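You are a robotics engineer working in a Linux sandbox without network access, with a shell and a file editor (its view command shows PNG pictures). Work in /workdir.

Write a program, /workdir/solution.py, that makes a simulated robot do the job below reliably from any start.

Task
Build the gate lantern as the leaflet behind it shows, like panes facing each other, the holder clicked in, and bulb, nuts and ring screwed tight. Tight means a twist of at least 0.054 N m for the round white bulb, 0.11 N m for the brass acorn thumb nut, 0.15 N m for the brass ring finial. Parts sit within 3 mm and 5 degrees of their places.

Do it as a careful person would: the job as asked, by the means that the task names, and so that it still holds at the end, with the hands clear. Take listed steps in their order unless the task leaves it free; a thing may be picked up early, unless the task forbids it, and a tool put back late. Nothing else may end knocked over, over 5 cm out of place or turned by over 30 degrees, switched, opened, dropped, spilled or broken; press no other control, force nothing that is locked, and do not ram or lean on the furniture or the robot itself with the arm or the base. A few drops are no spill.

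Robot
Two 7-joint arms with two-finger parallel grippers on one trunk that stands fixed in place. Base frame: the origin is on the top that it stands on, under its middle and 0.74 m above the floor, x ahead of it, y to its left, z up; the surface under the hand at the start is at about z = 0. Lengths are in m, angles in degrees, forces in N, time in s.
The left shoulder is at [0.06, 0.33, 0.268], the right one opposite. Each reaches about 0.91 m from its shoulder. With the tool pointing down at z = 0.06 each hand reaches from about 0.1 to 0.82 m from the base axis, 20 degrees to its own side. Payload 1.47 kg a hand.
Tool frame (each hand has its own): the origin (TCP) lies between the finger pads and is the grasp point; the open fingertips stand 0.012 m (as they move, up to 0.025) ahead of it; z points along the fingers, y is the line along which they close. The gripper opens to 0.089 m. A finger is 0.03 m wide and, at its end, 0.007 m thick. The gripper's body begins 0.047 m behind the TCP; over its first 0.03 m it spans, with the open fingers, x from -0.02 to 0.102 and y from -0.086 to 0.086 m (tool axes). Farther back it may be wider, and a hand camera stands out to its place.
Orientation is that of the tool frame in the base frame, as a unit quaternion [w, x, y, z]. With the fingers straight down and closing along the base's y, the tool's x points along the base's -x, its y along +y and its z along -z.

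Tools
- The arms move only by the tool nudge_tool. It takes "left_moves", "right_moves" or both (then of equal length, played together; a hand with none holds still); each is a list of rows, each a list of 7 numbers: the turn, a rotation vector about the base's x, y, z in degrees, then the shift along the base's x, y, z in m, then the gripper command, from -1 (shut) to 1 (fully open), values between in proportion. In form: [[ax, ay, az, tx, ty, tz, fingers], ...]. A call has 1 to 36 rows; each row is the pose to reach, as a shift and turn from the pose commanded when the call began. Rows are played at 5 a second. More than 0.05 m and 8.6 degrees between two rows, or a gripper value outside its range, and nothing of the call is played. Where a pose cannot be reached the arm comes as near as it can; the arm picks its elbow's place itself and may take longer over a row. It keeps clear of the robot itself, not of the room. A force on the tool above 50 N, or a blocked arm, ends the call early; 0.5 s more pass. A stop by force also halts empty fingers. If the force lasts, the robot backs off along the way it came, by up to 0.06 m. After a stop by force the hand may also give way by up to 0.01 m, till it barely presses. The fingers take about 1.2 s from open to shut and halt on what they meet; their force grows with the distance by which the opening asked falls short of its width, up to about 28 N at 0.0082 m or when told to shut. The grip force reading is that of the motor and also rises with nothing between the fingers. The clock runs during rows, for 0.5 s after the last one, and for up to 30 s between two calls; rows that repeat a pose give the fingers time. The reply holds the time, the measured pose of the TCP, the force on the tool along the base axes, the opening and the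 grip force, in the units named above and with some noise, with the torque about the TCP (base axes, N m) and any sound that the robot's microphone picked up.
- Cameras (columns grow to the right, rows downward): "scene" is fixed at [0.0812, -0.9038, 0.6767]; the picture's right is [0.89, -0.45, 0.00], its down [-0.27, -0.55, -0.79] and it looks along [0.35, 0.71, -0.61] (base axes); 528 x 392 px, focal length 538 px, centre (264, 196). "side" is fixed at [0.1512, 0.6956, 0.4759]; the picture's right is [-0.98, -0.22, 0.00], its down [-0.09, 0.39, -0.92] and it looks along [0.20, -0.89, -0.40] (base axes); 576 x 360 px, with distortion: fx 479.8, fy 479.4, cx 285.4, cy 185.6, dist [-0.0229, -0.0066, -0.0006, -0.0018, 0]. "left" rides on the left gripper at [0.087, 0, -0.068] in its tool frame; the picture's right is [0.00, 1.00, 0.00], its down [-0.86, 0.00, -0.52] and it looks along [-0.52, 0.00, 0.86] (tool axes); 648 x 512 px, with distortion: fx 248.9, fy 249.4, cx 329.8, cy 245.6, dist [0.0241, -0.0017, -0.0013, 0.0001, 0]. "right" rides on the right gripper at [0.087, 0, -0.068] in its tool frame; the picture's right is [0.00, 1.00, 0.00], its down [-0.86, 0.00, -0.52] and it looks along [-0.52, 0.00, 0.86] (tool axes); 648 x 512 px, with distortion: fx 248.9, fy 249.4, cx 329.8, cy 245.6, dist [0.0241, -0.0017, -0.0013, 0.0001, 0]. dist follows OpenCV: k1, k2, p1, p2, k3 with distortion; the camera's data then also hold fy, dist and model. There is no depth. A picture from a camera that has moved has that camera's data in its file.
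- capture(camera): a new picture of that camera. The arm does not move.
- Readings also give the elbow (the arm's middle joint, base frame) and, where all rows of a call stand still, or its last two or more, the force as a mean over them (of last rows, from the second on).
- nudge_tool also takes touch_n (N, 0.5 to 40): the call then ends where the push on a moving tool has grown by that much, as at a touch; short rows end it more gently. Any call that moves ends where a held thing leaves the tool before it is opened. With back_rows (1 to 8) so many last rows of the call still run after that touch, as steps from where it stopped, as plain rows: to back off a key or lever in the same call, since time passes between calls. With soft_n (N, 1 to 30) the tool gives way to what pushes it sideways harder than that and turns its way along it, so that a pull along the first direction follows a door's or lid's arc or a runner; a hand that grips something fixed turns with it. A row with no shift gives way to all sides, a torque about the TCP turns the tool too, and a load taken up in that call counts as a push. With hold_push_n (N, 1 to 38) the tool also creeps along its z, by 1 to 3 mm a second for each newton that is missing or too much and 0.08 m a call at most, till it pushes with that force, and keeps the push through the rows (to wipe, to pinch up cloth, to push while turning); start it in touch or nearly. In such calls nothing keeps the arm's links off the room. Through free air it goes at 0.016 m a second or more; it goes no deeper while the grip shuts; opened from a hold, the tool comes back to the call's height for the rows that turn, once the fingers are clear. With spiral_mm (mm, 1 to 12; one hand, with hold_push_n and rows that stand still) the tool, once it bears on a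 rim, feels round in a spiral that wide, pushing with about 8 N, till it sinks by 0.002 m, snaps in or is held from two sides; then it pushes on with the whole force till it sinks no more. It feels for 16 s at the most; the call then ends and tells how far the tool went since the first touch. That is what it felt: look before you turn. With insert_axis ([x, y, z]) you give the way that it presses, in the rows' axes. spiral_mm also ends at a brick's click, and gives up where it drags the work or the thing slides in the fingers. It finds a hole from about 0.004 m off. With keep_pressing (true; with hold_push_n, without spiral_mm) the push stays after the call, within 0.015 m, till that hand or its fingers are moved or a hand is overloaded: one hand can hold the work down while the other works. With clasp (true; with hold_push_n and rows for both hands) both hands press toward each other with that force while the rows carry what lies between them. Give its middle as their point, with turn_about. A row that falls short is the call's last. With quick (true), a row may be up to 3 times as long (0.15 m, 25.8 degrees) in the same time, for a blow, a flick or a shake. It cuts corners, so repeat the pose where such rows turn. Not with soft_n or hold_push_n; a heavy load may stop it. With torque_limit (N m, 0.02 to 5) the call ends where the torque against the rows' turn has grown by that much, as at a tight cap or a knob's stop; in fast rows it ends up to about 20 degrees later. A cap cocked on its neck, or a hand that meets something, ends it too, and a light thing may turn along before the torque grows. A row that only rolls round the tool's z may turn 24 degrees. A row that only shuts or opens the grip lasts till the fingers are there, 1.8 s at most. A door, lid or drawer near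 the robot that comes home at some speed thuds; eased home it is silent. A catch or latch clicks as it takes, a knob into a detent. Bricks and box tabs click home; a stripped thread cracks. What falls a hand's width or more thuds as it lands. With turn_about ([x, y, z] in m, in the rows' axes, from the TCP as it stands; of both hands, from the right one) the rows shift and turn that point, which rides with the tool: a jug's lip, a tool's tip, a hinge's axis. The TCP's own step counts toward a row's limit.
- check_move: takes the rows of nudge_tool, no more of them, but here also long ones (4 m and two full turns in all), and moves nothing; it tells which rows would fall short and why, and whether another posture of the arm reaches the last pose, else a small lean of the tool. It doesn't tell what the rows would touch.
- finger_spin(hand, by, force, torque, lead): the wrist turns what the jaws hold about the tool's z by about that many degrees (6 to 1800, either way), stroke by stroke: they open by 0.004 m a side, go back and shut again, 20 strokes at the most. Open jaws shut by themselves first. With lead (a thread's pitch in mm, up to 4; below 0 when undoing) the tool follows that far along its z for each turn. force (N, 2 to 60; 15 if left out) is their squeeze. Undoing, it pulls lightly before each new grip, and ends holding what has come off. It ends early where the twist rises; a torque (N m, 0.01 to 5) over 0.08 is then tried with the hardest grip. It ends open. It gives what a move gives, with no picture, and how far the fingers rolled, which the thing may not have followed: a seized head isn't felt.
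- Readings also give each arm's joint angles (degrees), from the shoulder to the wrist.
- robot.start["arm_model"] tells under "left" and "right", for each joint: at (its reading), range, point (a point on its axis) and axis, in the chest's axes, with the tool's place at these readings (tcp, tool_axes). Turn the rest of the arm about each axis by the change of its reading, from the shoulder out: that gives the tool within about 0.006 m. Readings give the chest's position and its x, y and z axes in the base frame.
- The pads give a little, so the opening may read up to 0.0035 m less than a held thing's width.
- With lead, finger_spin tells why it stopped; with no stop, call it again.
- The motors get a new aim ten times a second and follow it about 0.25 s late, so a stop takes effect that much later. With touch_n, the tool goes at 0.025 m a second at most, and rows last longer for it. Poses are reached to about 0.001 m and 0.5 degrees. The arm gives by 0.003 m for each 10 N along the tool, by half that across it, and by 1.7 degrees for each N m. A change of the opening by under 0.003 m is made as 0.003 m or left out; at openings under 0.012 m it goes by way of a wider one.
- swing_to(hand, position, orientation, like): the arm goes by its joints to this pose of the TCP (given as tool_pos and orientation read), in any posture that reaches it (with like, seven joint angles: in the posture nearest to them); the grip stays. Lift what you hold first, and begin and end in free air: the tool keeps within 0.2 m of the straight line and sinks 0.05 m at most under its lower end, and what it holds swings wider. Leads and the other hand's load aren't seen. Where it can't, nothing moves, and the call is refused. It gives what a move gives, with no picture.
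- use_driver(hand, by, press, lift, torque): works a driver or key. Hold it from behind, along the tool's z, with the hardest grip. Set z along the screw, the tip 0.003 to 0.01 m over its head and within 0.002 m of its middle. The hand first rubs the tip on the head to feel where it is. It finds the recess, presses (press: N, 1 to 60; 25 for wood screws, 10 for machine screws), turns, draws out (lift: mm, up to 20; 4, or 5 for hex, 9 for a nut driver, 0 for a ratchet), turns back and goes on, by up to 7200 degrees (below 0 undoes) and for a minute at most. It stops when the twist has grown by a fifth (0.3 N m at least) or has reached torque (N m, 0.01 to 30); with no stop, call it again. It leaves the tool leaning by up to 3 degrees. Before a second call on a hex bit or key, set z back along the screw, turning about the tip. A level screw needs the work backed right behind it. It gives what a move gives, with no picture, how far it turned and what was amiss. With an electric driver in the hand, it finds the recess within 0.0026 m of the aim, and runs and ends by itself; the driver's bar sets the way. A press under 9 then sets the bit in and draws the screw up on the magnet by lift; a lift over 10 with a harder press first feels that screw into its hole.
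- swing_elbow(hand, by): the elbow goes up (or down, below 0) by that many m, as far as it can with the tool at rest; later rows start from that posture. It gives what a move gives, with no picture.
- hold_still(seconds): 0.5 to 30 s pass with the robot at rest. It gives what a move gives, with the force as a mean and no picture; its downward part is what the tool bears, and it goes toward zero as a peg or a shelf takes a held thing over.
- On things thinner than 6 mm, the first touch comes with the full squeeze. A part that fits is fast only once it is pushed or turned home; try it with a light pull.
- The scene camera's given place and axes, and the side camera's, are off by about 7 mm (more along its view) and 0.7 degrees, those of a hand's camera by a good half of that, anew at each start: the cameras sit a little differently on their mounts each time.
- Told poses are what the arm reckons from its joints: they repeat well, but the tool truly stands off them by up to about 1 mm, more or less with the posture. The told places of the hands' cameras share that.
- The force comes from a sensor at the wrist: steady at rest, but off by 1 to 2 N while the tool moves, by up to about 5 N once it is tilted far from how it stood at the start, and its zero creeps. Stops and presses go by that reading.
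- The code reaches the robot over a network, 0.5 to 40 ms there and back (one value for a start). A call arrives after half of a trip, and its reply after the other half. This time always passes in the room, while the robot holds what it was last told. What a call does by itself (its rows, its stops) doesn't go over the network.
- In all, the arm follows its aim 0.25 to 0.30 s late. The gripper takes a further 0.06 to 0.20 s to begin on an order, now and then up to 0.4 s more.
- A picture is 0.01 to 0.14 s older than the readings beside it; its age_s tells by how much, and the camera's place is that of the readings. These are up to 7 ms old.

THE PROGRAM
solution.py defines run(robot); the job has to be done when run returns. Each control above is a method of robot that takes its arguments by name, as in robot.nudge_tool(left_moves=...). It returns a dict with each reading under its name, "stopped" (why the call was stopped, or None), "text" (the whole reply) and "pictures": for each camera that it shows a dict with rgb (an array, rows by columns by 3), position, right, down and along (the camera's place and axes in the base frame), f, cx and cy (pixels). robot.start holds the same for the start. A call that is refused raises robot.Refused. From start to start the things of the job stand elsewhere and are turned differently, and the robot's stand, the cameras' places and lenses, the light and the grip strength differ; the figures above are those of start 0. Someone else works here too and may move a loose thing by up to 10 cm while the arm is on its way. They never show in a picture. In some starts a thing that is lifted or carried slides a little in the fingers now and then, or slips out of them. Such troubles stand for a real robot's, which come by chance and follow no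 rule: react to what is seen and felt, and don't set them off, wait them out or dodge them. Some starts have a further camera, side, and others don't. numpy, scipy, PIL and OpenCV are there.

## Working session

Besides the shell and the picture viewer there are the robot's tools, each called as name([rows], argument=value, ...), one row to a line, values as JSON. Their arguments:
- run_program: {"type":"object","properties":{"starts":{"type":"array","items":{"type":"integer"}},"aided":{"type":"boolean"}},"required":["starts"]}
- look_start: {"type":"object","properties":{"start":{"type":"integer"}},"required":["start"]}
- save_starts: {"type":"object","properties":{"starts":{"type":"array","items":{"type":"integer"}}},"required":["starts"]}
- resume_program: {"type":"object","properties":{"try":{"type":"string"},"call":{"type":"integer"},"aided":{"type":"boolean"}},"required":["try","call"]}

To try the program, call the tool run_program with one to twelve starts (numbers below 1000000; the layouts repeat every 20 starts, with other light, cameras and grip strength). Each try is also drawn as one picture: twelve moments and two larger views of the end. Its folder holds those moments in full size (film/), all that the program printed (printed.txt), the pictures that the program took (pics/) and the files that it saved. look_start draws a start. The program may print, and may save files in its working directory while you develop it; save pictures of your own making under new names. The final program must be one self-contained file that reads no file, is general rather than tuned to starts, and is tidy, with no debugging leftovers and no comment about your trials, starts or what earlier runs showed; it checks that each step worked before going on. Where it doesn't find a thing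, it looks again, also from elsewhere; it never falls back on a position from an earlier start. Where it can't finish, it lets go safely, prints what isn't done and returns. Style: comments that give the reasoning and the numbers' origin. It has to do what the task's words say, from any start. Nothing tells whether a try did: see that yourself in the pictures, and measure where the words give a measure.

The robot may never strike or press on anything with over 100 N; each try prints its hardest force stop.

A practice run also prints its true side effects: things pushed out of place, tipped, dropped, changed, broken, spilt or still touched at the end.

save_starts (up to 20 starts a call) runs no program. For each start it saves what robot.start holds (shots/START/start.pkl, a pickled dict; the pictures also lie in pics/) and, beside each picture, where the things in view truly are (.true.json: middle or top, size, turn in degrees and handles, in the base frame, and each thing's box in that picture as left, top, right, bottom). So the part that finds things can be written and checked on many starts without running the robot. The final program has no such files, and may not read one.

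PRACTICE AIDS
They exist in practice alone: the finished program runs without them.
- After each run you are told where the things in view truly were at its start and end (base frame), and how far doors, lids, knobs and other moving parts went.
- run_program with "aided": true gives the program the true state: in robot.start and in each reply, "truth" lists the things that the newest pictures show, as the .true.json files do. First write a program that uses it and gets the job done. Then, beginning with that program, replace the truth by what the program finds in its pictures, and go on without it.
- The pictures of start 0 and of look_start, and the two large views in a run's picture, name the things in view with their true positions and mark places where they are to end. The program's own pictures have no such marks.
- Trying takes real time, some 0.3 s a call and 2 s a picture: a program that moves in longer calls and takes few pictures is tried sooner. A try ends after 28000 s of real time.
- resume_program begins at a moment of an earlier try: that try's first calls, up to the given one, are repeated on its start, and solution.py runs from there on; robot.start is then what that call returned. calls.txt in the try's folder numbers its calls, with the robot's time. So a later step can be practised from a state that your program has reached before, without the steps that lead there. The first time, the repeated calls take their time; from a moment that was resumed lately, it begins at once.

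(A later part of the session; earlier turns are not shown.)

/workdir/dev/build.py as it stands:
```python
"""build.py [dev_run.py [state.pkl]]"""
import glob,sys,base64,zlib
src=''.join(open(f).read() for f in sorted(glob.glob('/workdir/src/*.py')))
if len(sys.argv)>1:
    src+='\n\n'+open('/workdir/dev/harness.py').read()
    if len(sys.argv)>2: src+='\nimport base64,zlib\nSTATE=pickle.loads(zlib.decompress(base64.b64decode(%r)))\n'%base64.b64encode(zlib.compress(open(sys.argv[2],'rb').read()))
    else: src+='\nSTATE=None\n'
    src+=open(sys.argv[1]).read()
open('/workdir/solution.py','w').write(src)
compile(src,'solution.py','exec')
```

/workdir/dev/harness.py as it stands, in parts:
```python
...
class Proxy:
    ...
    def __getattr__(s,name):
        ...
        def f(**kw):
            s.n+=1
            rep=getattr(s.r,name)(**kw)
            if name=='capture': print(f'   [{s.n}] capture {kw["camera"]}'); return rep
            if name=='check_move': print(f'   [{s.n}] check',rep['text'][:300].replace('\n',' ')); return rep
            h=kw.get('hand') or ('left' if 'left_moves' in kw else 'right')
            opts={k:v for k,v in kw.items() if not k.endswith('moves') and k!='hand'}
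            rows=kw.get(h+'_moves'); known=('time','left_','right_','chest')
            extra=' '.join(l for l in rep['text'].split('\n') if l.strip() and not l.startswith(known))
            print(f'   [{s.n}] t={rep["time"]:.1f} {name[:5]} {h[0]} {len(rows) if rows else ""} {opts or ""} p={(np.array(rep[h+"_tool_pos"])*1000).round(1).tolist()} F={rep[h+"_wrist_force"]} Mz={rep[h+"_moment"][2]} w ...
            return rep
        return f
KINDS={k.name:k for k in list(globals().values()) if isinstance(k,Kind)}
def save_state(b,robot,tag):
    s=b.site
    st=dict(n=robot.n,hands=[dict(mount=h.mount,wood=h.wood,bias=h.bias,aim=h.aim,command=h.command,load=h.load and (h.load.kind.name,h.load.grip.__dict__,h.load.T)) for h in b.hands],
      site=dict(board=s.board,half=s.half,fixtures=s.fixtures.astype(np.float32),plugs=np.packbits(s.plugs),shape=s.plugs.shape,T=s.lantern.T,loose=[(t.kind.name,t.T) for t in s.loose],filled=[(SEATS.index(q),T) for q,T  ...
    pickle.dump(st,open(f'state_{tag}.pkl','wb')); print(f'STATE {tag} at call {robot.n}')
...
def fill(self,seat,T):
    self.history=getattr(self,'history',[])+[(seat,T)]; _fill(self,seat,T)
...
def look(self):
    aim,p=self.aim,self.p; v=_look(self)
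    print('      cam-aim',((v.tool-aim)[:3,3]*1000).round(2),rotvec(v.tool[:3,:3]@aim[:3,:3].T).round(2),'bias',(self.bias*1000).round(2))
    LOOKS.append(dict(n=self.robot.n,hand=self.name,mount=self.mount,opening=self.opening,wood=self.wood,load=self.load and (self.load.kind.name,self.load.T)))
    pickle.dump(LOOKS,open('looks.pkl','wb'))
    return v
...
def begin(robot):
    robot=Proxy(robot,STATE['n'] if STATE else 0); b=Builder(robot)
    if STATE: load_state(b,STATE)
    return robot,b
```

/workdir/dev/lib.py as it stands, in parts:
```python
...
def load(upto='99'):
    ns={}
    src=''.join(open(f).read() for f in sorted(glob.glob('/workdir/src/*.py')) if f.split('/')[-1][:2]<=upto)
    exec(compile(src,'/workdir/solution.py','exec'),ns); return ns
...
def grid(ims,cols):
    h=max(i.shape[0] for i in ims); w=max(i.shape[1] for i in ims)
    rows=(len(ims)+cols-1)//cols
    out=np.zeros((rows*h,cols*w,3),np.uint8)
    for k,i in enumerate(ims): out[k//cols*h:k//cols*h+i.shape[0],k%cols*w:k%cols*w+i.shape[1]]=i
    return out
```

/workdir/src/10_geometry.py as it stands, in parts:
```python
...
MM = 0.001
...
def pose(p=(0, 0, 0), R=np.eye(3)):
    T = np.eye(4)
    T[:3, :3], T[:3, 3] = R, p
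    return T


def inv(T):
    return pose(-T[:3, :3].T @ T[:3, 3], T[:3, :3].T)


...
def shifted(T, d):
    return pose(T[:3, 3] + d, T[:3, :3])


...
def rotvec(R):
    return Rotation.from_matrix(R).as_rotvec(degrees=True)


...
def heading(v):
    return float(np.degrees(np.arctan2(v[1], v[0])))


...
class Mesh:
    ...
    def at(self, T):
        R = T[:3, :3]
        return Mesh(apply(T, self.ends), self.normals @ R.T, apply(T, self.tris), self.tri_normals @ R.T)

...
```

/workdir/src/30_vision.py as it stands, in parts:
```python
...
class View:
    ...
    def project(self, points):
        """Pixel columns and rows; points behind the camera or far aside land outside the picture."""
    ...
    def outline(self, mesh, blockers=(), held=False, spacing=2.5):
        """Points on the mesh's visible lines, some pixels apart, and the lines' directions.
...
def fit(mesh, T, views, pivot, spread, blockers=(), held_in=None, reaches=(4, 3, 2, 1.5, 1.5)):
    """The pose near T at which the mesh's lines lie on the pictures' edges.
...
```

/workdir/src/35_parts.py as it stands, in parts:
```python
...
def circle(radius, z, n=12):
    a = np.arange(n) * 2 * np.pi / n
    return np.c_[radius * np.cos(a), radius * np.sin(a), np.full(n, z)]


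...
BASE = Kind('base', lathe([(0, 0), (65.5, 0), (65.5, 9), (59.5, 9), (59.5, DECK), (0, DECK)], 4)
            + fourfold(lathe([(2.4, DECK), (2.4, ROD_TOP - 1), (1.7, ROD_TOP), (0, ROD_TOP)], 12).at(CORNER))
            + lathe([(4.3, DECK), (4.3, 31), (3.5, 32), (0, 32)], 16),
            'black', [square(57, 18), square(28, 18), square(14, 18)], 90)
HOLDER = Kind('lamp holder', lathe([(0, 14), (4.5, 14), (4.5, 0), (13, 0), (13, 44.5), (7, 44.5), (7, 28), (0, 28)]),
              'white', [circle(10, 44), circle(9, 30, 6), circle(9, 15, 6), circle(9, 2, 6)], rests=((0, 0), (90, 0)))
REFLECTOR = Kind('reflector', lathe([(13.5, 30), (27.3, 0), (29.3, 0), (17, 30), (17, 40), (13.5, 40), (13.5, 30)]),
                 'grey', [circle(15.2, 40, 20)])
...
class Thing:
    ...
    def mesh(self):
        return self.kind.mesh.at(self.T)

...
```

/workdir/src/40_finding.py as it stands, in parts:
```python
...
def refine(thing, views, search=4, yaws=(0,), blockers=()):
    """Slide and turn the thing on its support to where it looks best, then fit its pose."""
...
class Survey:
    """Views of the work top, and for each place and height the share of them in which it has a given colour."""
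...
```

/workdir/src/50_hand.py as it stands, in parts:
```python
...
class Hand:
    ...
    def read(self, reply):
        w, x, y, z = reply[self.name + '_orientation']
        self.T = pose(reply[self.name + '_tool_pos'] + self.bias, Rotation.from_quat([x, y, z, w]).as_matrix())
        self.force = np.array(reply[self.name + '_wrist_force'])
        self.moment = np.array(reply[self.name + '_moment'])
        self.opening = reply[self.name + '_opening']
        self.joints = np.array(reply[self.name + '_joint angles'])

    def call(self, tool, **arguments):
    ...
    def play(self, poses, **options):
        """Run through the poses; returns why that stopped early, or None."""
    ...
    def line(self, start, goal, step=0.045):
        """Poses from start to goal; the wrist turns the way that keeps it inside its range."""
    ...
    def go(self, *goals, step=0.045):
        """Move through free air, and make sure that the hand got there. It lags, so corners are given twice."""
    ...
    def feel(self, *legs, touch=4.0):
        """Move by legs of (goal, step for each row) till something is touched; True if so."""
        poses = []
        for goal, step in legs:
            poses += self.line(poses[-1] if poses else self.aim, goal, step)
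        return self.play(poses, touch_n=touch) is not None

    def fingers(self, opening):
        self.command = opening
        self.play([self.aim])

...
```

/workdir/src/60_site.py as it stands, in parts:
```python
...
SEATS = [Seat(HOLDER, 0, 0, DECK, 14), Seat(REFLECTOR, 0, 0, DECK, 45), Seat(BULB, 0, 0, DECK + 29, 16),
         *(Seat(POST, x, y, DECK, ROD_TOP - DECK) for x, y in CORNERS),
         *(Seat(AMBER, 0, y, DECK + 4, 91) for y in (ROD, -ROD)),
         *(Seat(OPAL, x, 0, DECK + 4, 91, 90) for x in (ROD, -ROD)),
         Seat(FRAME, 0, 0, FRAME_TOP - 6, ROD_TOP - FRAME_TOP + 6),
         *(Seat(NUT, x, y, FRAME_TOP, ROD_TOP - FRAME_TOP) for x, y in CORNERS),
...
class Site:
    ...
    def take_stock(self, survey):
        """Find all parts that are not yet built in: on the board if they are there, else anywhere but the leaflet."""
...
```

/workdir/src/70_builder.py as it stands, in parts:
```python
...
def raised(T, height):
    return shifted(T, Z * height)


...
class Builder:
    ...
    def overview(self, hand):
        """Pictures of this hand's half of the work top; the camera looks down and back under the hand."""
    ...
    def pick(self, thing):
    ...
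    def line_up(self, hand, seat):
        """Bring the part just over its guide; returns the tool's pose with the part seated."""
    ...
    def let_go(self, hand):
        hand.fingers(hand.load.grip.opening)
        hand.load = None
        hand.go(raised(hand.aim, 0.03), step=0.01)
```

View /workdir/runs/008_start9/film.png

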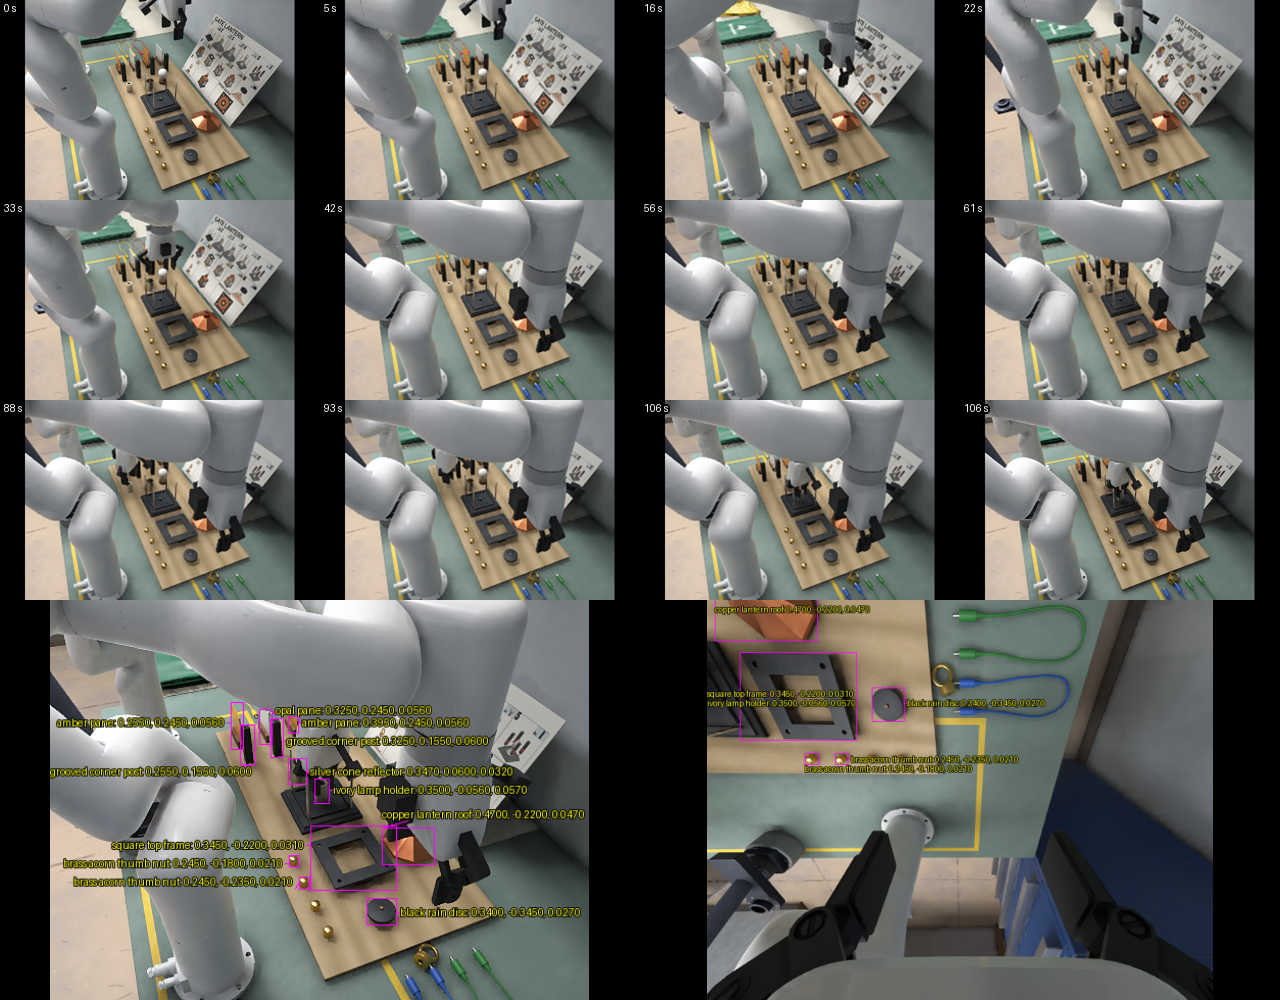

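```bash
cd /workdir; grep -v "^   \[" runs/008_start9/printed.txt | cut -c1-150 | head -70; ls runs/008_start9 runs/008_start9/pics | tr '\n' ' '
```

```text
      cam-aim [-0.29 -0.42 -0.63] [ 0.18 -0.09 -0.17] bias [ 0.01  0.38 -0.43]
      cam-aim [0.74 0.29 0.32] [-0.01 -0.19  0.47] bias [ 0.54 -0.01 -0.28]
      cam-aim [-0.3   0.19  0.04] [ 0.01  0.09 -0.44] bias [ 0.1   0.19 -0.06]
      cam-aim [-0.22  0.46  0.54] [0.31 0.13 0.28] bias [ 0.38  0.46 -0.36]
      cam-aim [-0.02 -0.08 -0.09] [ 0.03  0.27 -0.12] bias [ 0.18  0.22 -0.19]
      cam-aim [ 0.43 -0.38 -0.16] [-0.03  0.21 -0.09] bias [ 0.21  0.82 -0.06]
      cam-aim [-0.02  0.17 -0.08] [-0.07 -0.11  0.32] bias [-0.14  0.37 -0.48]
      cam-aim [-0.01 -0.12 -0.14] [0.03 0.04 0.03] bias [ 0.27  0.07 -0.14]
      cam-aim [-0.03 -0.21  0.53] [ 0.02 -0.09 -0.21] bias [ 0.85  0.39 -0.07]
right mount [-2.7  -1.   -0.59] [-0.23  0.11  0.11] 0.17146962811365027
      cam-aim [ 0.27 -1.54 -0.56] [0.29 0.03 0.12] bias [-0.13 -0.94 -0.86]
      cam-aim [-0.15  0.6   0.74] [-0.17  0.15 -0.41] bias [ 0.45 -0.7  -0.46]
      cam-aim [ 0.76 -0.78 -0.23] [ 0.01 -0.21  0.52] bias [ 0.16 -0.88 -0.73]
      cam-aim [-0.17  0.58 -0.74] [ 0.24 -0.   -0.08] bias [ 0.23 -0.62 -0.84]
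      cam-aim [-0.77 -0.23 -0.27] [-0.09 -0.11  0.01] bias [ 0.23 -0.83 -0.77]
      cam-aim [1.22 0.68 0.61] [ 0.05  0.05 -0.04] bias [ 0.7  -0.79 -0.59]
      cam-aim [-0.2  -0.3   0.19] [ 0.06  0.02 -0.08] bias [ 0.78 -0.37 -0.71]
      cam-aim [-0.46 -0.08 -0.14] [0.01 0.04 0.3 ] bias [ 0.13 -1.05 -0.64]
      cam-aim [-0.35 -0.34 -0.53] [ 0.01 -0.04 -0.22] bias [ 0.24 -1.21 -0.53]
left mount [ 0.24  2.27 -7.61] [-0.27 -0.07 -0.05] 0.08994469838215043
real 79.96689963340759
top frame [ 0.3452 -0.2193  0.031 ] 0.74
roof [ 0.4701 -0.2199  0.0405] 0.38
post [0.3262 0.1556 0.0594] 0.64
post [0.3959 0.1553 0.0595] 0.62
post [0.4659 0.1552 0.0595] 0.6
post [0.2562 0.1548 0.0595] 0.55
rain disc [ 0.3401 -0.3447  0.027 ] 0.78
amber pane [0.2555 0.2441 0.056 ] 0.73
amber pane [0.3952 0.244  0.056 ] 0.71
bulb [0.4157 0.0748 0.049 ] 0.7
opal pane [0.465  0.2443 0.056 ] 0.74
opal pane [0.3251 0.2443 0.056 ] 0.57
lamp holder [0.2559 0.0699 0.0343] 0.53
reflector [0.3478 0.0604 0.032 ] 0.69
ring finial [ 0.3765 -0.4339  0.0083] 0.47
nut [ 0.2451 -0.2344  0.0205] 0.7
nut [ 0.245  -0.2896  0.0205] 0.69
nut [ 0.2452 -0.1794  0.0205] 0.68
nut [ 0.2451 -0.3437  0.0205] 0.66
STATE bearings at call 38
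  grip left 6.0 8 0.038000000000000006
      cam-aim [0.18 0.83 0.25] [ 0.07 -0.04 -0.07] bias [ 0.11 -0.93 -1.07]
  seen [-1.4  0.3  0. ] 0.0 0.53
  place score 6.0
      cam-aim [ 0.47 -0.56 -0.  ] [ 0.03 -0.08  0.28] bias [ 0.39 -0.85 -0.98]
  load [ 0.97 -0.15 -0.36] [ 0.09  1.3  -0.  ] 0.51
  lantern [350.6  -55.    11.66] [0.01 0.02 0.06] 0.64
STATE holder_over at call 47
goal [ 0.35061056 -0.05522566  0.08115534]
above [0.07972628 0.37152558 7.96431417]
above [0.37972628 0.27152558 7.16431417]
above [ 0.27972628 -1.12847442  4.66431417]
above [ 0.57972628 -0.82847442  4.36431417]
      cam-aim [ 0.42 -0.74  7.74] [-0.38 -0.13 -0.27] bias [ 0.23 -0.77 -0.61]
runs/008_start9: calls.txt film film.png looks.pkl pics printed.txt solution.py state_bearings.pkl state_holder_over.pkl  runs/008_start9/pics: 000_left.json 000_left.png 000_right.json 000_right.png 000_scene.json 000_scene.png 000_side.json 000_side.png 005_right.json 005_right.png 007_right.json 007_right.png 010_right.json 010_right.png 012_right.json 012_right.png 015_right.json 015_right.png 018_right.json 018_right.png 020_right.json 020_right.png 023_right.json 023_right.png 025_right.json 025_right.png 029_left.json 029_left.png 031_left.json 031_left.png 034_left.json 034_left.png 036_left.json 036_left.png 039_left.json 039_left.png 042_left.json 042_left.png 044_left.json 044_left.png 047_left.json 047_left.png 049_left.json 049_left.png 052_left.json 052_left.png 059_left.json 059_left.png 067_left.json 067_left.png 
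```

```bash
cd /workdir && python - <<'E'
p='/workdir/dev/harness.py'; s=open(p).read()
s=s.replace("""            extra=' '.join(l for l in rep['text'].split('\\n') if l.strip() and not l.startswith(known))
""","""            extra=' '.join(l for l in rep['text'].split('\\n') if l.strip() and not l.startswith(known) and 'joints allow' not in l)
            extra=extra.replace("the force on the tool changed by as much as was asked; the commanded pose now lies on the row's line, as far along as the tool got",'TOUCH').replace(' (left hand)','').replace(' (right hand)','')
""")
s=s.replace("    print('      cam-aim'","    if 0: print('      cam-aim'")
open(p,'w').write(s)
E
cat > dev/r1.py <<'E'
def run(robot):
    robot,b=begin(robot); hand=b.hands[1]; seat=SEATS[0]
    goal=raised(hand.aim,-seat.entry-0.005); place=seat.T
    def above(): print('above',((hand.p-goal[:3,3])*1000).round(1))
    hand.feel((raised(goal,-0.003),0.001),touch=3); above()
    for f in (8,15,25):
        hand.play([hand.aim]*8,hold_push_n=f); above(); hand.aim=hand.T
    hand.feel((raised(hand.aim,0.008),0.001),touch=4); above()
    b.let_go(hand); hand.look(); b.site.fill(seat,place); save_state(b,robot,'holder')
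    for seat in SEATS[1:3]:
        hand=b.pick([t for t in b.site.loose if t.kind is seat.kind][0])
        place,goal=b.line_up(hand,seat); save_state(b,robot,seat.kind.name+'_over')
        hand.feel((raised(goal,-0.003),0.0015),touch=3); above()
        if seat.kind is REFLECTOR: b.let_go(hand); hand.look(); b.site.fill(seat,place)
    for k in range(3):
        hand.call('finger_spin',hand=hand.name,by=360,force=12,torque=0.07,lead=3); above()
    hand.look()
E
python dev/build.py dev/r1.py runs/008_start9/state_holder_over.pkl
```

```text
(no output)
```

resume_program(try="008_start9", call=47)

```text
start 9: the program crashed; ended at 114 s after 10 calls; force stops 0; side effects: none; picture: runs/009_start9/film.png
truly, at the start (base frame, m): silver cone reflector middle [0.347, 0.06, 0.032], turned -76.0 degrees; grooved corner post middle [0.255, 0.155, 0.06], turned -90.0 degrees; amber pane middle [0.255, 0.245, 0.056], turned -90.0 degrees; grooved corner post middle [0.325, 0.155, 0.06], turned -90.0 degrees; opal pane middle [0.325, 0.245, 0.056], turned -90.0 degrees; grooved corner post middle [0.395, 0.155, 0.06], turned -90.0 degrees; amber pane middle [0.395, 0.245, 0.056], turned -90.0 degrees; grooved corner post middle [0.465, 0.155, 0.06], turned -90.0 degrees; opal pane middle [0.465, 0.245, 0.056], turned -90.0 degrees; square top frame middle [0.345, -0.22, 0.031], turned -90.0 degrees; copper lantern roof middle [0.47, -0.22, 0.047], turned -90.0 degrees; black rain disc middle [0.34, -0.345, 0.027], turned -90.0 degrees; ivory lamp holder middle [0.255, 0.07, 0.035], turned -90.0 degrees; round white bulb middle [0.415, 0.075, 0.049], turned -90.0 degrees; brass acorn thumb nut middle [0.245, -0.18, 0.021], turned -90.0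 degrees; brass acorn thumb nut middle [0.245, -0.235, 0.021], turned -90.0 degrees
truly, at the end (base frame, m): silver cone reflector middle [0.352, 0.085, 0.032], turned -76.0 degrees; grooved corner post middle [0.255, 0.155, 0.06], turned -90.0 degrees; amber pane middle [0.255, 0.245, 0.056], turned -90.0 degrees; grooved corner post middle [0.325, 0.155, 0.06], turned -90.0 degrees; opal pane middle [0.325, 0.245, 0.056], turned -90.0 degrees; grooved corner post middle [0.395, 0.155, 0.06], turned -90.0 degrees; amber pane middle [0.395, 0.245, 0.056], turned -90.0 degrees; grooved corner post middle [0.465, 0.155, 0.06], turned -90.0 degrees; opal pane middle [0.465, 0.245, 0.056], turned -90.0 degrees; square top frame middle [0.345, -0.22, 0.031], turned -90.0 degrees; copper lantern roof middle [0.47, -0.22, 0.047], turned -90.0 degrees; black rain disc middle [0.34, -0.345, 0.027], turned -90.0 degrees; ivory lamp holder middle [0.351, -0.057, 0.055], turned -120.0 degrees; round white bulb middle [0.415, 0.075, 0.049], turned -90.0 degrees; brass acorn thumb nut middle [0.245, -0.18, 0.021], turned -90.0 degrees; brass acorn thumb nut middle [0.245, -0.235, 0.021], turned -90.0 degrees
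   [48] t=100.1 nudge l 23 {'touch_n': 3} p=[350.6, -53.9, 90.1] F=[0.3, 0.2, -0.5] Mz=0.01 w=26.0/20.2 stopped in row 14: TOUCH
above [0.4 0.5 8. ]
   [49] t=102.2 nudge l 8 {'hold_push_n': 8} p=[350.9, -55.2, 87.5] F=[-0.8, 1.1, 6.5] Mz=0.02 w=26.0/20.2 
above [ 0.7 -0.8  5.4]
   [50] t=104.3 nudge l 8 {'hold_push_n': 15} p=[351.5, -57.2, 85.7] F=[-1.4, 0.6, 13.7] Mz=0.01 w=26.0/20.4 
above [ 1.3 -2.8  3.6]
   [51] t=106.5 nudge l 8 {'hold_push_n': 25} p=[351.7, -58.0, 75.3] F=[-3.2, 1.3, 19.2] Mz=0.02 w=25.5/19.9 
above [ 1.5 -3.6 -6.8]
   [52] t=108.3 nudge l 9 {'touch_n': 4} p=[351.6, -57.8, 75.2] F=[0.3, 0.4, 0.2] Mz=0.01 w=25.5/20.3 stopped in row 7: TOUCH
above [ 1.4 -3.4 -6.9]
   [53] t=109.4 nudge l 1  p=[351.6, -57.8, 75.2] F=[0.3, 0.2, -0.1] Mz=0.0 w=38.1/0.0 
   [54] t=110.6 nudge l 3  p=[351.2, -57.9, 105.5] F=[0.6, 0.2, -0.2] Mz=0.0 w=38.1/0.0 
   [55] capture left
STATE holder at call 55
  grip left 6.0 13 0.046
   [56] t=113.8 nudge l 13  p=[348.1, 61.7, 87.5] F=[0.7, 0.3, 0.3] Mz=0.02 w=60.1/0.1 
   [57] capture left
  seen [3.2 5.1 0. ] -0.0 0.05
Traceback (most recent call last):
  File "solution.py", line 1112, in run
    hand=b.pick([t for t in b.site.loose if t.kind is seat.kind][0])
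  File "solution.py", line 1001, in pick
    raise Trouble(f'the {kind.name} is not where it was')
<run_path>.Trouble: the reflector is not where it was
```

```bash
cd /workdir/dev && cat >> lib.py <<'E'
def run_views(ns,run):
    """call number -> View for a run folder"""
    import os
    L=pickle.load(open(f'/workdir/runs/{run}/looks.pkl','rb'))
    fs=sorted((f for f in glob.glob(f'/workdir/runs/{run}/pics/*.json') if not os.path.basename(f).startswith('000') and 'true' not in f and ('left' in f or 'right' in f)),key=lambda f:int(os.path.basename(f).split('_')[0]))
    fs=fs[-len(L):] if len(fs)>len(L) else fs
    out={}; final={l['hand']:l for l in L}
    for l,f in zip(L,fs):
        pic=json.load(open(f)); pic['rgb']=cv2.imread(f[:-5]+'.png')[...,::-1]
        v=ns['View'](pic,final[l['hand']]['mount'],l['opening']); v.wood=final[l['hand']]['wood']; v.load=l['load']; v.hand=l['hand']; v.raw=pic['rgb']; out[l['n']]=v
    return out
def crop(v,P,half=0.04,size=400,gamma=0.7):
    c=v.project(P); r=half*249/max((np.linalg.inv(v.T)@np.r_[P,1])[2],0.04)
    A=np.float32([[size/(2*r),0,-(c[0]-r)*size/(2*r)],[0,size/(2*r),-(c[1]-r)*size/(2*r)]])
    im=cv2.warpAffine(np.ascontiguousarray(v.raw),A,(size,size),flags=cv2.INTER_CUBIC)
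    return (255*(im[...,::-1]/255)**gamma).astype(np.uint8).copy(),A
def crop_over(v,P,meshes=(),half=0.04,size=400,held=False,blockers=()):
    im,A=crop(v,P,half,size)
    for m in meshes:
        for uv in v.project(v.outline(m,[o for o in meshes if o is not m]+list(blockers),held,spacing=1.5)[0]):
            u,w=A@np.r_[uv,1]; cv2.circle(im,(int(round(u*16)),int(round(w*16))),12,(0,0,255),-1,cv2.LINE_AA,4)
    return im
E
cat > g1.py <<'E'
from lib import *
ns=load('70'); globals().update(ns)
V=run_views(ns,'009_start9'); W=run_views(ns,'008_start9')
v=V[55]; b=refine(Thing(BASE,pose([0.35,-0.055,0.012])),[v],5,(-2,0,2)); print(b.T[:3,3],heading(b.T[:3,0]),b.merit)
T=fit(HOLDER.mesh,b.T@pose([0,0,0.0205]),[v],b.T,(1,1,2,2,2,.01)); print((inv(b.T)@T)[:3,3]*1000,rotvec((inv(b.T)@T)[:3,:3]))
ims=[crop_over(v,T[:3,3]+Z*0.02,[],0.04,600),crop_over(v,T[:3,3]+Z*0.02,[HOLDER.mesh.at(T),b.mesh],0.08,600)]
v=W[46]; T=v.tool@v.load[1]; ims+=[crop_over(v,T[:3,3]+Z*0.02,[HOLDER.mesh.at(T)],0.04,600,True)]
v=W[40]; T=pose([0.255,0.07,0.012]); ims+=[crop_over(v,T[:3,3]+Z*0.02,[],0.035,600),crop_over(v,T[:3,3]+Z*0.02,[HOLDER.mesh.at(T)],0.035,600)]
v=W[52]; ims+=[crop_over(v,np.array([0.35,-0.055,0.05]),[],0.05,600)]
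cv2.imwrite('../v/a.png',grid(ims,3))
E
python g1.py
```

```text
[ 0.35054753 -0.05517846  0.01197315] 0.001454453642011154 0.6029372346026213
[-0.07221337 -0.26637531 20.56466304] [-0.06137689 -0.03038193 -0.00034592]
```

View /workdir/v/a.png

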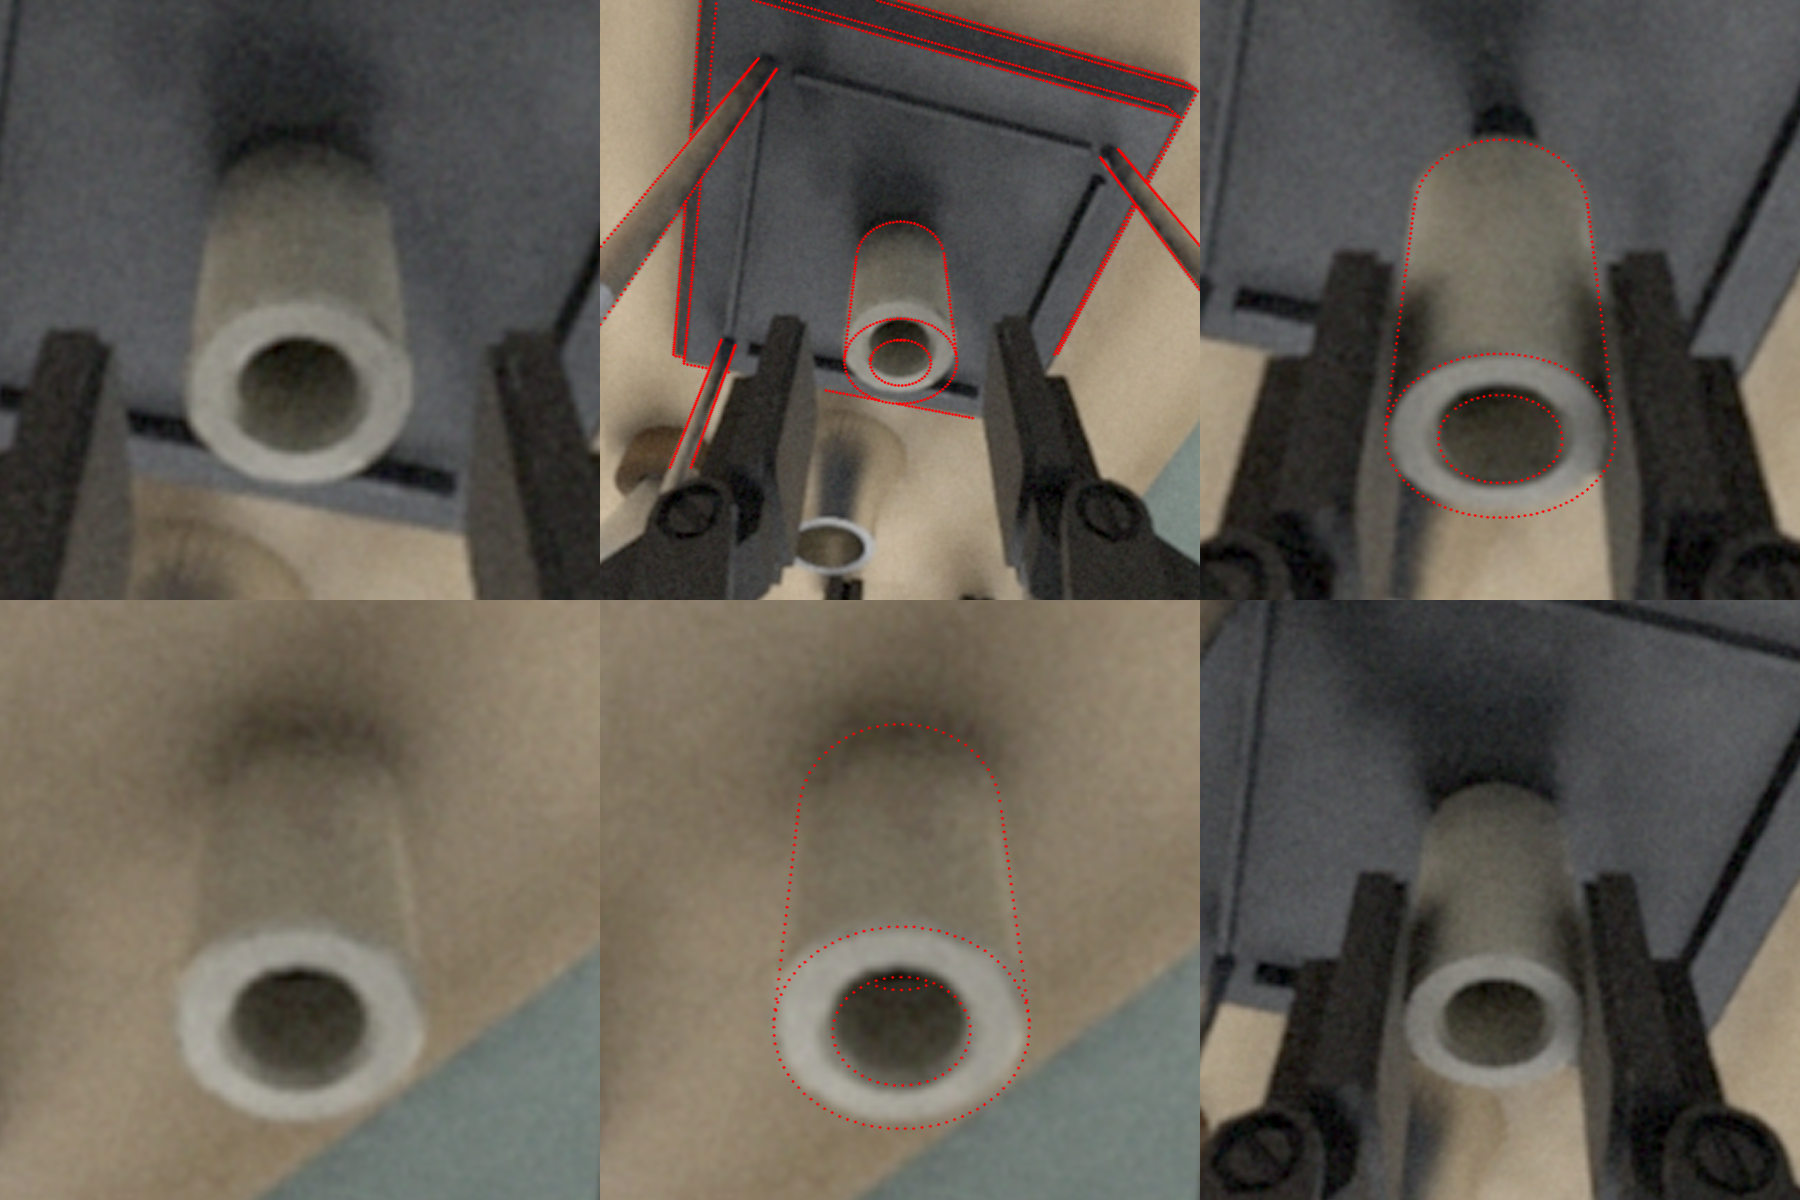

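```bash
cd /workdir && python - <<'E'
p='/workdir/src/50_hand.py'; s=open(p).read()
s=s.replace('''    def fingers(self''','''    def press(self, line, most, done=lambda: False):
        """Push down along the vertical through a pose, in steps of some 3 N. The arm's give also carries the
        tool sideways and tips it, so each step takes that back."""
        zero = self.force[2]
        for _ in range(25):
            error = (line[:3, 3] - self.p) * [1, 1, 0]
            self.play([pose(self.aim[:3, 3] + error - 2 * MM * Z, line[:3, :3] @ self.T[:3, :3].T @ self.aim[:3, :3])])
            if done() or self.force[2] - zero > most:
                break

    def fingers(self''')
open(p,'w').write(s)
E
cat > dev/r1.py <<'E'
def run(robot):
    robot,b=begin(robot); hand=b.hands[1]; seat=SEATS[0]
    goal=raised(hand.aim,-seat.entry-0.005); place=seat.T
    def above(): print('above',((hand.p-goal[:3,3])*1000).round(1),rotvec(hand.T[:3,:3]@goal[:3,:3].T).round(2),hand.moment)
    hand.fingers(0)
    hand.feel((raised(goal,-0.003),0.001),touch=3); above()
    hand.press(goal,32,lambda: above() or hand.p[2]<goal[2,3]-0.004)
    hand.play([raised(goal,hand.p[2]-goal[2,3])]*2); above()
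    b.let_go(hand); hand.look()
E
python dev/build.py dev/r1.py runs/008_start9/state_holder_over.pkl
```

```text
(no output)
```

resume_program(try="008_start9", call=47)

```text
start 9: the program ran to its end; ended at 115 s after 21 calls; force stops 0; side effects: none; picture: runs/010_start9/film.png
truly, at the start (base frame, m): silver cone reflector middle [0.347, 0.06, 0.032], turned -76.0 degrees; grooved corner post middle [0.255, 0.155, 0.06], turned -90.0 degrees; amber pane middle [0.255, 0.245, 0.056], turned -90.0 degrees; grooved corner post middle [0.325, 0.155, 0.06], turned -90.0 degrees; opal pane middle [0.325, 0.245, 0.056], turned -90.0 degrees; grooved corner post middle [0.395, 0.155, 0.06], turned -90.0 degrees; amber pane middle [0.395, 0.245, 0.056], turned -90.0 degrees; grooved corner post middle [0.465, 0.155, 0.06], turned -90.0 degrees; opal pane middle [0.465, 0.245, 0.056], turned -90.0 degrees; square top frame middle [0.345, -0.22, 0.031], turned -90.0 degrees; copper lantern roof middle [0.47, -0.22, 0.047], turned -90.0 degrees; black rain disc middle [0.34, -0.345, 0.027], turned -90.0 degrees; ivory lamp holder middle [0.255, 0.07, 0.035], turned -90.0 degrees; round white bulb middle [0.415, 0.075, 0.049], turned -90.0 degrees; brass acorn thumb nut middle [0.245, -0.18, 0.021], turned -90.0 degrees; brass acorn thumb nut middle [0.245, -0.235, 0.021], turned -90.0 degrees
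truly, at the end (base frame, m): silver cone reflector middle [0.347, 0.06, 0.032], turned -76.0 degrees; grooved corner post middle [0.255, 0.155, 0.06], turned -90.0 degrees; amber pane middle [0.255, 0.245, 0.056], turned -90.0 degrees; grooved corner post middle [0.325, 0.155, 0.06], turned -90.0 degrees; opal pane middle [0.325, 0.245, 0.056], turned -90.0 degrees; grooved corner post middle [0.395, 0.155, 0.06], turned -90.0 degrees; amber pane middle [0.395, 0.245, 0.056], turned -90.0 degrees; grooved corner post middle [0.465, 0.155, 0.06], turned -90.0 degrees; opal pane middle [0.465, 0.245, 0.056], turned -90.0 degrees; square top frame middle [0.345, -0.22, 0.031], turned -90.0 degrees; copper lantern roof middle [0.47, -0.22, 0.047], turned -90.0 degrees; black rain disc middle [0.34, -0.345, 0.027], turned -90.0 degrees; ivory lamp holder middle [0.35, -0.055, 0.053], turned -119.0 degrees; round white bulb middle [0.415, 0.075, 0.049], turned -90.0 degrees; brass acorn thumb nut middle [0.245, -0.18, 0.021], turned -90.0 degrees; brass acorn thumb nut middle [0.245, -0.235, 0.021], turned -90.0 degrees

   [51] t=102.1 nudge l 1  p=[350.3, -54.9, 89.1] F=[0.0, 2.2, 5.0] Mz=0.0 w=26.0/20.2 
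above [ 0.1 -0.5  7. ] [ 0.04 -0.27 -0.11] [0.09 0.08 0.  ]
   [52] t=102.8 nudge l 1  p=[350.7, -55.0, 88.0] F=[-0.3, 1.6, 6.6] Mz=-0.01 w=26.0/20.6 
above [ 0.5 -0.6  5.9] [-0.2   0.35 -0.1 ] [ 0.06  0.08 -0.01]
   [53] t=103.6 nudge l 1  p=[350.3, -55.1, 87.7] F=[0.4, 0.4, 7.7] Mz=0.0 w=26.0/20.0 
above [ 0.1 -0.7  5.6] [-0.14 -0.13 -0.11] [0.01 0.1  0.  ]
   [54] t=104.3 nudge l 1  p=[350.6, -55.2, 87.1] F=[-0.5, 0.7, 10.8] Mz=-0.01 w=26.0/20.2 
above [ 0.4 -0.8  5. ] [-0.23 -0.06 -0.11] [-0.01  0.15 -0.01]
   [55] t=105.1 nudge l 1  p=[350.6, -55.5, 86.6] F=[0.7, 0.3, 11.6] Mz=-0.01 w=26.0/19.9 
above [ 0.4 -1.1  4.5] [-0.14 -0.14  0.47] [-0.06  0.11 -0.01]
   [56] t=105.8 nudge l 1  p=[350.5, -55.3, 86.2] F=[0.5, -0.2, 14.7] Mz=0.02 w=26.0/20.0 
above [ 0.3 -0.9  4.1] [-0.28 -0.32 -0.11] [-0.1   0.08  0.02]
   [57] t=106.5 nudge l 1  p=[350.8, -54.7, 84.7] F=[-0.3, -1.0, 14.9] Mz=0.01 w=26.0/19.9 
above [ 0.6 -0.3  2.6] [-0.16  0.03 -0.1 ] [0.   0.07 0.01]
   [58] t=107.3 nudge l 1  p=[350.4, -54.5, 81.3] F=[1.7, -1.8, 11.9] Mz=0.01 w=26.0/21.0 heard: snap
above [ 0.2 -0.1 -0.8] [ 0.16  0.07 -0.11] [-0.08 -0.05  0.01]
   [59] t=108.0 nudge l 1  p=[350.2, -54.1, 80.2] F=[0.8, -0.5, 15.1] Mz=-0.04 w=26.0/21.0 
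above [-0.   0.3 -1.9] [-0.04 -0.21  0.3 ] [-0.07 -0.04 -0.04]
   [60] t=108.7 nudge l 1  p=[350.4, -53.9, 80.1] F=[-0.6, 0.8, 17.5] Mz=0.04 w=26.0/20.2 
above [ 0.2  0.5 -2. ] [ 0.    0.05 -0.11] [-0.07  0.03  0.04]
   [61] t=109.5 nudge l 1  p=[350.4, -54.0, 80.0] F=[-1.9, 4.1, 22.5] Mz=0.0 w=26.0/20.2 
above [ 0.2  0.4 -2.1] [ 0.23  0.16 -0.1 ] [0.03 0.1  0.  ]
   [62] t=110.2 nudge l 1  p=[350.3, -54.0, 79.6] F=[-3.2, 5.8, 26.0] Mz=-0.01 w=26.0/20.4 
above [ 0.1  0.4 -2.5] [ 0.23  0.16 -0.1 ] [ 0.06  0.1  -0.01]
   [63] t=111.0 nudge l 1  p=[350.4, -54.0, 79.4] F=[-4.5, 9.4, 31.6] Mz=-0.02 w=26.0/20.0 
above [ 0.2  0.4 -2.7] [-0.18  0.19 -0.1 ] [ 0.14  0.13 -0.02]
   [64] t=111.7 nudge l 1  p=[350.7, -55.3, 72.4] F=[-1.7, 2.7, 20.7] Mz=0.0 w=25.5/21.1 
above [ 0.5 -0.9 -9.7] [-0.04 -0.21  0.3 ] [0.04 0.14 0.  ]
   [65] t=112.6 nudge l 2  p=[350.6, -55.2, 72.5] F=[2.5, -1.0, -0.1] Mz=0.07 w=25.5/20.5 
above [ 0.4 -0.8 -9.6] [-0.21 -0.23  0.05] [-0.07 -0.02  0.07]
   [66] t=113.8 nudge l 1  p=[349.6, -55.0, 72.6] F=[0.4, 0.0, 0.1] Mz=0.0 w=38.1/0.1 
   [67] t=114.9 nudge l 3  p=[349.8, -54.7, 102.9] F=[0.5, 0.2, 0.0] Mz=0.0 w=38.1/0.0 
   [68] capture left
```

```bash
cd /workdir && cat >> src/70_builder.py <<'E'

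    def look_again(self):
        views = [view for hand in self.hands for view in self.overview(hand)]
        self.site.take_stock(Survey(views))

    def lower(self, hand, seat, goal):
        """Down onto the guide and along it to the seat; returns how far short of it the part stopped."""
        for dx, dy in ((0, 0), (1, 0), (-1, 0), (0, 1), (0, -1), (1, 1), (-1, -1), (1, -1), (-1, 1)):
            line = shifted(goal, goal[:3, :3] @ (dx, dy, 0) * 0.9 * MM)
            if dx or dy:
                hand.go(raised(hand.aim, 2.5 * MM), raised(line, hand.aim[2, 3] + 2.5 * MM - line[2, 3]))
            legs = [(raised(line, seat.entry - 4 * MM), 1 * MM)] if seat.entry > 10 * MM else []
            if seat.entry > 14 * MM:
                legs.append((raised(line, 5 * MM), 5 * MM))
            hand.feel(*legs, (raised(line, -5 * MM), 1 * MM), touch=3)
            short = hand.p[2] - goal[2, 3]
            print('  short', round(short / MM, 1), 'entry', seat.entry / MM, (dx, dy))
            if short < seat.entry - 3 * MM:
                break
        return short
E
cat > dev/r1.py <<'E'
def get(b,kind):
    for k in range(2):
        try: return b.pick([t for t in b.site.loose if t.kind is kind][0])
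        except Trouble as e: print('TROUBLE',e); b.look_again()
def run(robot):
    robot,b=begin(robot); hand=b.hands[1]; seat=SEATS[0]
    goal=raised(hand.aim,-seat.entry-0.005); place=seat.T
    def above(): print('above',((hand.p-goal[:3,3])*1000).round(1),rotvec(hand.T[:3,:3]@goal[:3,:3].T).round(2),hand.moment)
    b.lower(hand,seat,goal)
    hand.press(goal,32,lambda: 'snap' in hand.reply['text'])
    hand.press(goal,2)
    hand.play([raised(goal,hand.p[2]-goal[2,3])]*2); above()
    b.let_go(hand); hand.look(); b.site.fill(seat,place); save_state(b,robot,'holder')
    for seat in SEATS[1:3]:
        hand=get(b,seat.kind)
        place,goal=b.line_up(hand,seat); save_state(b,robot,seat.kind.name+'_over')
        if seat.kind is REFLECTOR: b.lower(hand,seat,goal); b.let_go(hand); hand.look(); b.site.fill(seat,place)
    hand.feel((raised(goal,-0.003),0.001),touch=3); above(); hand.look()
    for k in range(4):
        hand.call('finger_spin',hand=hand.name,by=360,force=12,torque=0.07,lead=2); above()
    hand.look()
E
python dev/build.py dev/r1.py runs/008_start9/state_holder_over.pkl
```

```text
(no output)
```

resume_program(try="008_start9", call=47)

```text
start 9: the program ran to its end; ended at 300 s after 68 calls; force stops 0; side effects: none; picture: runs/011_start9/film.png
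truly, at the start (base frame, m): silver cone reflector middle [0.347, 0.06, 0.032], turned -76.0 degrees; grooved corner post middle [0.255, 0.155, 0.06], turned -90.0 degrees; amber pane middle [0.255, 0.245, 0.056], turned -90.0 degrees; grooved corner post middle [0.325, 0.155, 0.06], turned -90.0 degrees; opal pane middle [0.325, 0.245, 0.056], turned -90.0 degrees; grooved corner post middle [0.395, 0.155, 0.06], turned -90.0 degrees; amber pane middle [0.395, 0.245, 0.056], turned -90.0 degrees; grooved corner post middle [0.465, 0.155, 0.06], turned -90.0 degrees; opal pane middle [0.465, 0.245, 0.056], turned -90.0 degrees; square top frame middle [0.345, -0.22, 0.031], turned -90.0 degrees; copper lantern roof middle [0.47, -0.22, 0.047], turned -90.0 degrees; black rain disc middle [0.34, -0.345, 0.027], turned -90.0 degrees; ivory lamp holder middle [0.255, 0.07, 0.035], turned -90.0 degrees; round white bulb middle [0.415, 0.075, 0.049], turned -90.0 degrees; brass acorn thumb nut middle [0.245, -0.18, 0.021], turned -90.0 degrees; brass acorn thumb nut middle [0.245, -0.235, 0.021], turned -90.0 degrees
truly, at the end (base frame, m): silver cone reflector middle [0.35, -0.055, 0.05], turned -88.0 degrees; grooved corner post middle [0.255, 0.155, 0.06], turned -90.0 degrees; amber pane middle [0.255, 0.245, 0.056], turned -90.0 degrees; grooved corner post middle [0.325, 0.155, 0.06], turned -90.0 degrees; opal pane middle [0.325, 0.245, 0.056], turned -90.0 degrees; grooved corner post middle [0.395, 0.155, 0.06], turned -90.0 degrees; amber pane middle [0.395, 0.245, 0.056], turned -90.0 degrees; grooved corner post middle [0.465, 0.155, 0.06], turned -90.0 degrees; opal pane middle [0.465, 0.245, 0.056], turned -90.0 degrees; square top frame middle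 [0.345, -0.22, 0.031], turned -90.0 degrees; copper lantern roof middle [0.47, -0.22, 0.047], turned -90.0 degrees; black rain disc middle [0.34, -0.345, 0.027], turned -90.0 degrees; ivory lamp holder middle [0.35, -0.055, 0.053], turned -126.0 degrees; round white bulb middle [0.35, -0.056, 0.094], turned -88.0 degrees; brass acorn thumb nut middle [0.245, -0.18, 0.021], turned -90.0 degrees; brass acorn thumb nut middle [0.245, -0.235, 0.021], turned -90.0 degrees
=[0.1, 0.5, 0.7] Mz=0.01 w=34.3/20.4 stopped in row 25: TOUCH
  short -0.1 entry 45.0 (0, 0)
   [97] t=174.8 nudge l 1  p=[351.3, -54.8, 84.9] F=[0.1, 0.4, 0.3] Mz=0.01 w=46.0/0.0 
   [98] t=175.9 nudge l 3  p=[351.4, -54.0, 115.1] F=[0.2, 0.4, 0.2] Mz=0.01 w=46.0/0.1 
   [99] capture left
  grip left 6.0 -9 0.053000000000000005
   [100] t=178.5 nudge l 10  p=[415.4, 75.3, 120.4] F=[0.0, 0.3, -0.2] Mz=0.02 w=60.1/0.2 
   [101] capture left
  seen [-0.3 -0.4 -0. ] 0.0 0.7
   [102] t=179.7 nudge l 3  p=[415.3, 75.2, 120.3] F=[0.3, 0.3, 0.3] Mz=0.01 w=53.2/0.1 
   [103] t=181.9 nudge l 8 {'touch_n': 4.0} p=[415.8, 75.1, 81.2] F=[0.2, 0.2, 0.3] Mz=0.0 w=53.2/0.1 
   [104] t=183.0 nudge l 1  p=[415.9, 75.0, 81.3] F=[0.3, 0.3, 0.6] Mz=0.0 w=39.6/16.5 
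   [105] t=184.3 nudge l 4  p=[415.6, 75.1, 111.8] F=[0.3, 0.4, -0.2] Mz=0.0 w=39.6/16.0 
  place score 6.0
   [106] t=187.1 nudge l 11  p=[350.4, -55.4, 154.7] F=[0.3, -0.1, 0.1] Mz=0.0 w=39.6/16.0 
   [107] capture left
  load [-0.89 -0.07  0.59] [ 0.01  0.19 -0.  ] 0.56
  lantern [350.52 -54.77  12.03] [-0.02 -0.01  0.05] 0.75
   [108] t=187.9 nudge l 1  p=[351.6, -53.8, 150.1] F=[0.0, 0.5, 0.0] Mz=0.01 w=39.6/16.2 
STATE bulb_over at call 108
   [109] t=191.7 nudge l 24 {'touch_n': 3} p=[351.1, -54.3, 135.1] F=[0.4, -0.3, -0.5] Mz=0.01 w=39.6/17.1 stopped in row 16: TOUCH
above [-0.   0.6  5.7] [ 0.12  0.4  -0.08] [-0.05  0.03  0.01]
   [110] capture left
   [111] t=220.6 finge l  {'by': 360, 'force': 12, 'torque': 0.07, 'lead': 2} p=[351.3, -54.9, 133.3] F=[0.2, 0.2, 0.1] Mz=0.0 w=58.3/0.1 fingers rolled: 360.0 strokes: 4
above [-0.2 -0.2  4.3] [ 0.75  0.13 -0.44] [-0.04  0.02  0.  ]
   [112] t=250.3 finge l  {'by': 360, 'force': 12, 'torque': 0.07, 'lead': 2} p=[350.6, -55.4, 130.4] F=[0.1, 0.6, 0.1] Mz=0.01 w=58.3/0.0 fingers rolled: 360.0 strokes: 4
above [-0.9 -0.7  1.4] [ 0.88  0.45 -0.48] [-0.09  0.03  0.01]
   [113] t=287.5 finge l  {'by': 360, 'force': 12, 'torque': 0.07, 'lead': 2} p=[350.7, -56.0, 127.3] F=[0.4, 0.2, -0.2] Mz=0.01 w=58.7/0.0 fingers rolled: 350.0 strokes: 5 stopped: the twist at the wrist rose to the torque asked for
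above [-0.8 -1.3 -1.7] [1.04 0.51 6.05] [-0.03  0.06  0.01]
   [114] t=299.9 finge l  {'by': 360, 'force': 12, 'torque': 0.07, 'lead': 2} p=[350.6, -56.0, 127.2] F=[0.3, 0.3, 0.3] Mz=0.01 w=58.7/0.0 fingers rolled: 2.0 strokes: 2 stopped: the twist at the wrist rose to the torque asked for
above [-0.9 -1.3 -1.8] [0.97 0.66 3.99] [-0.05  0.04  0.01]
   [115] capture left
```

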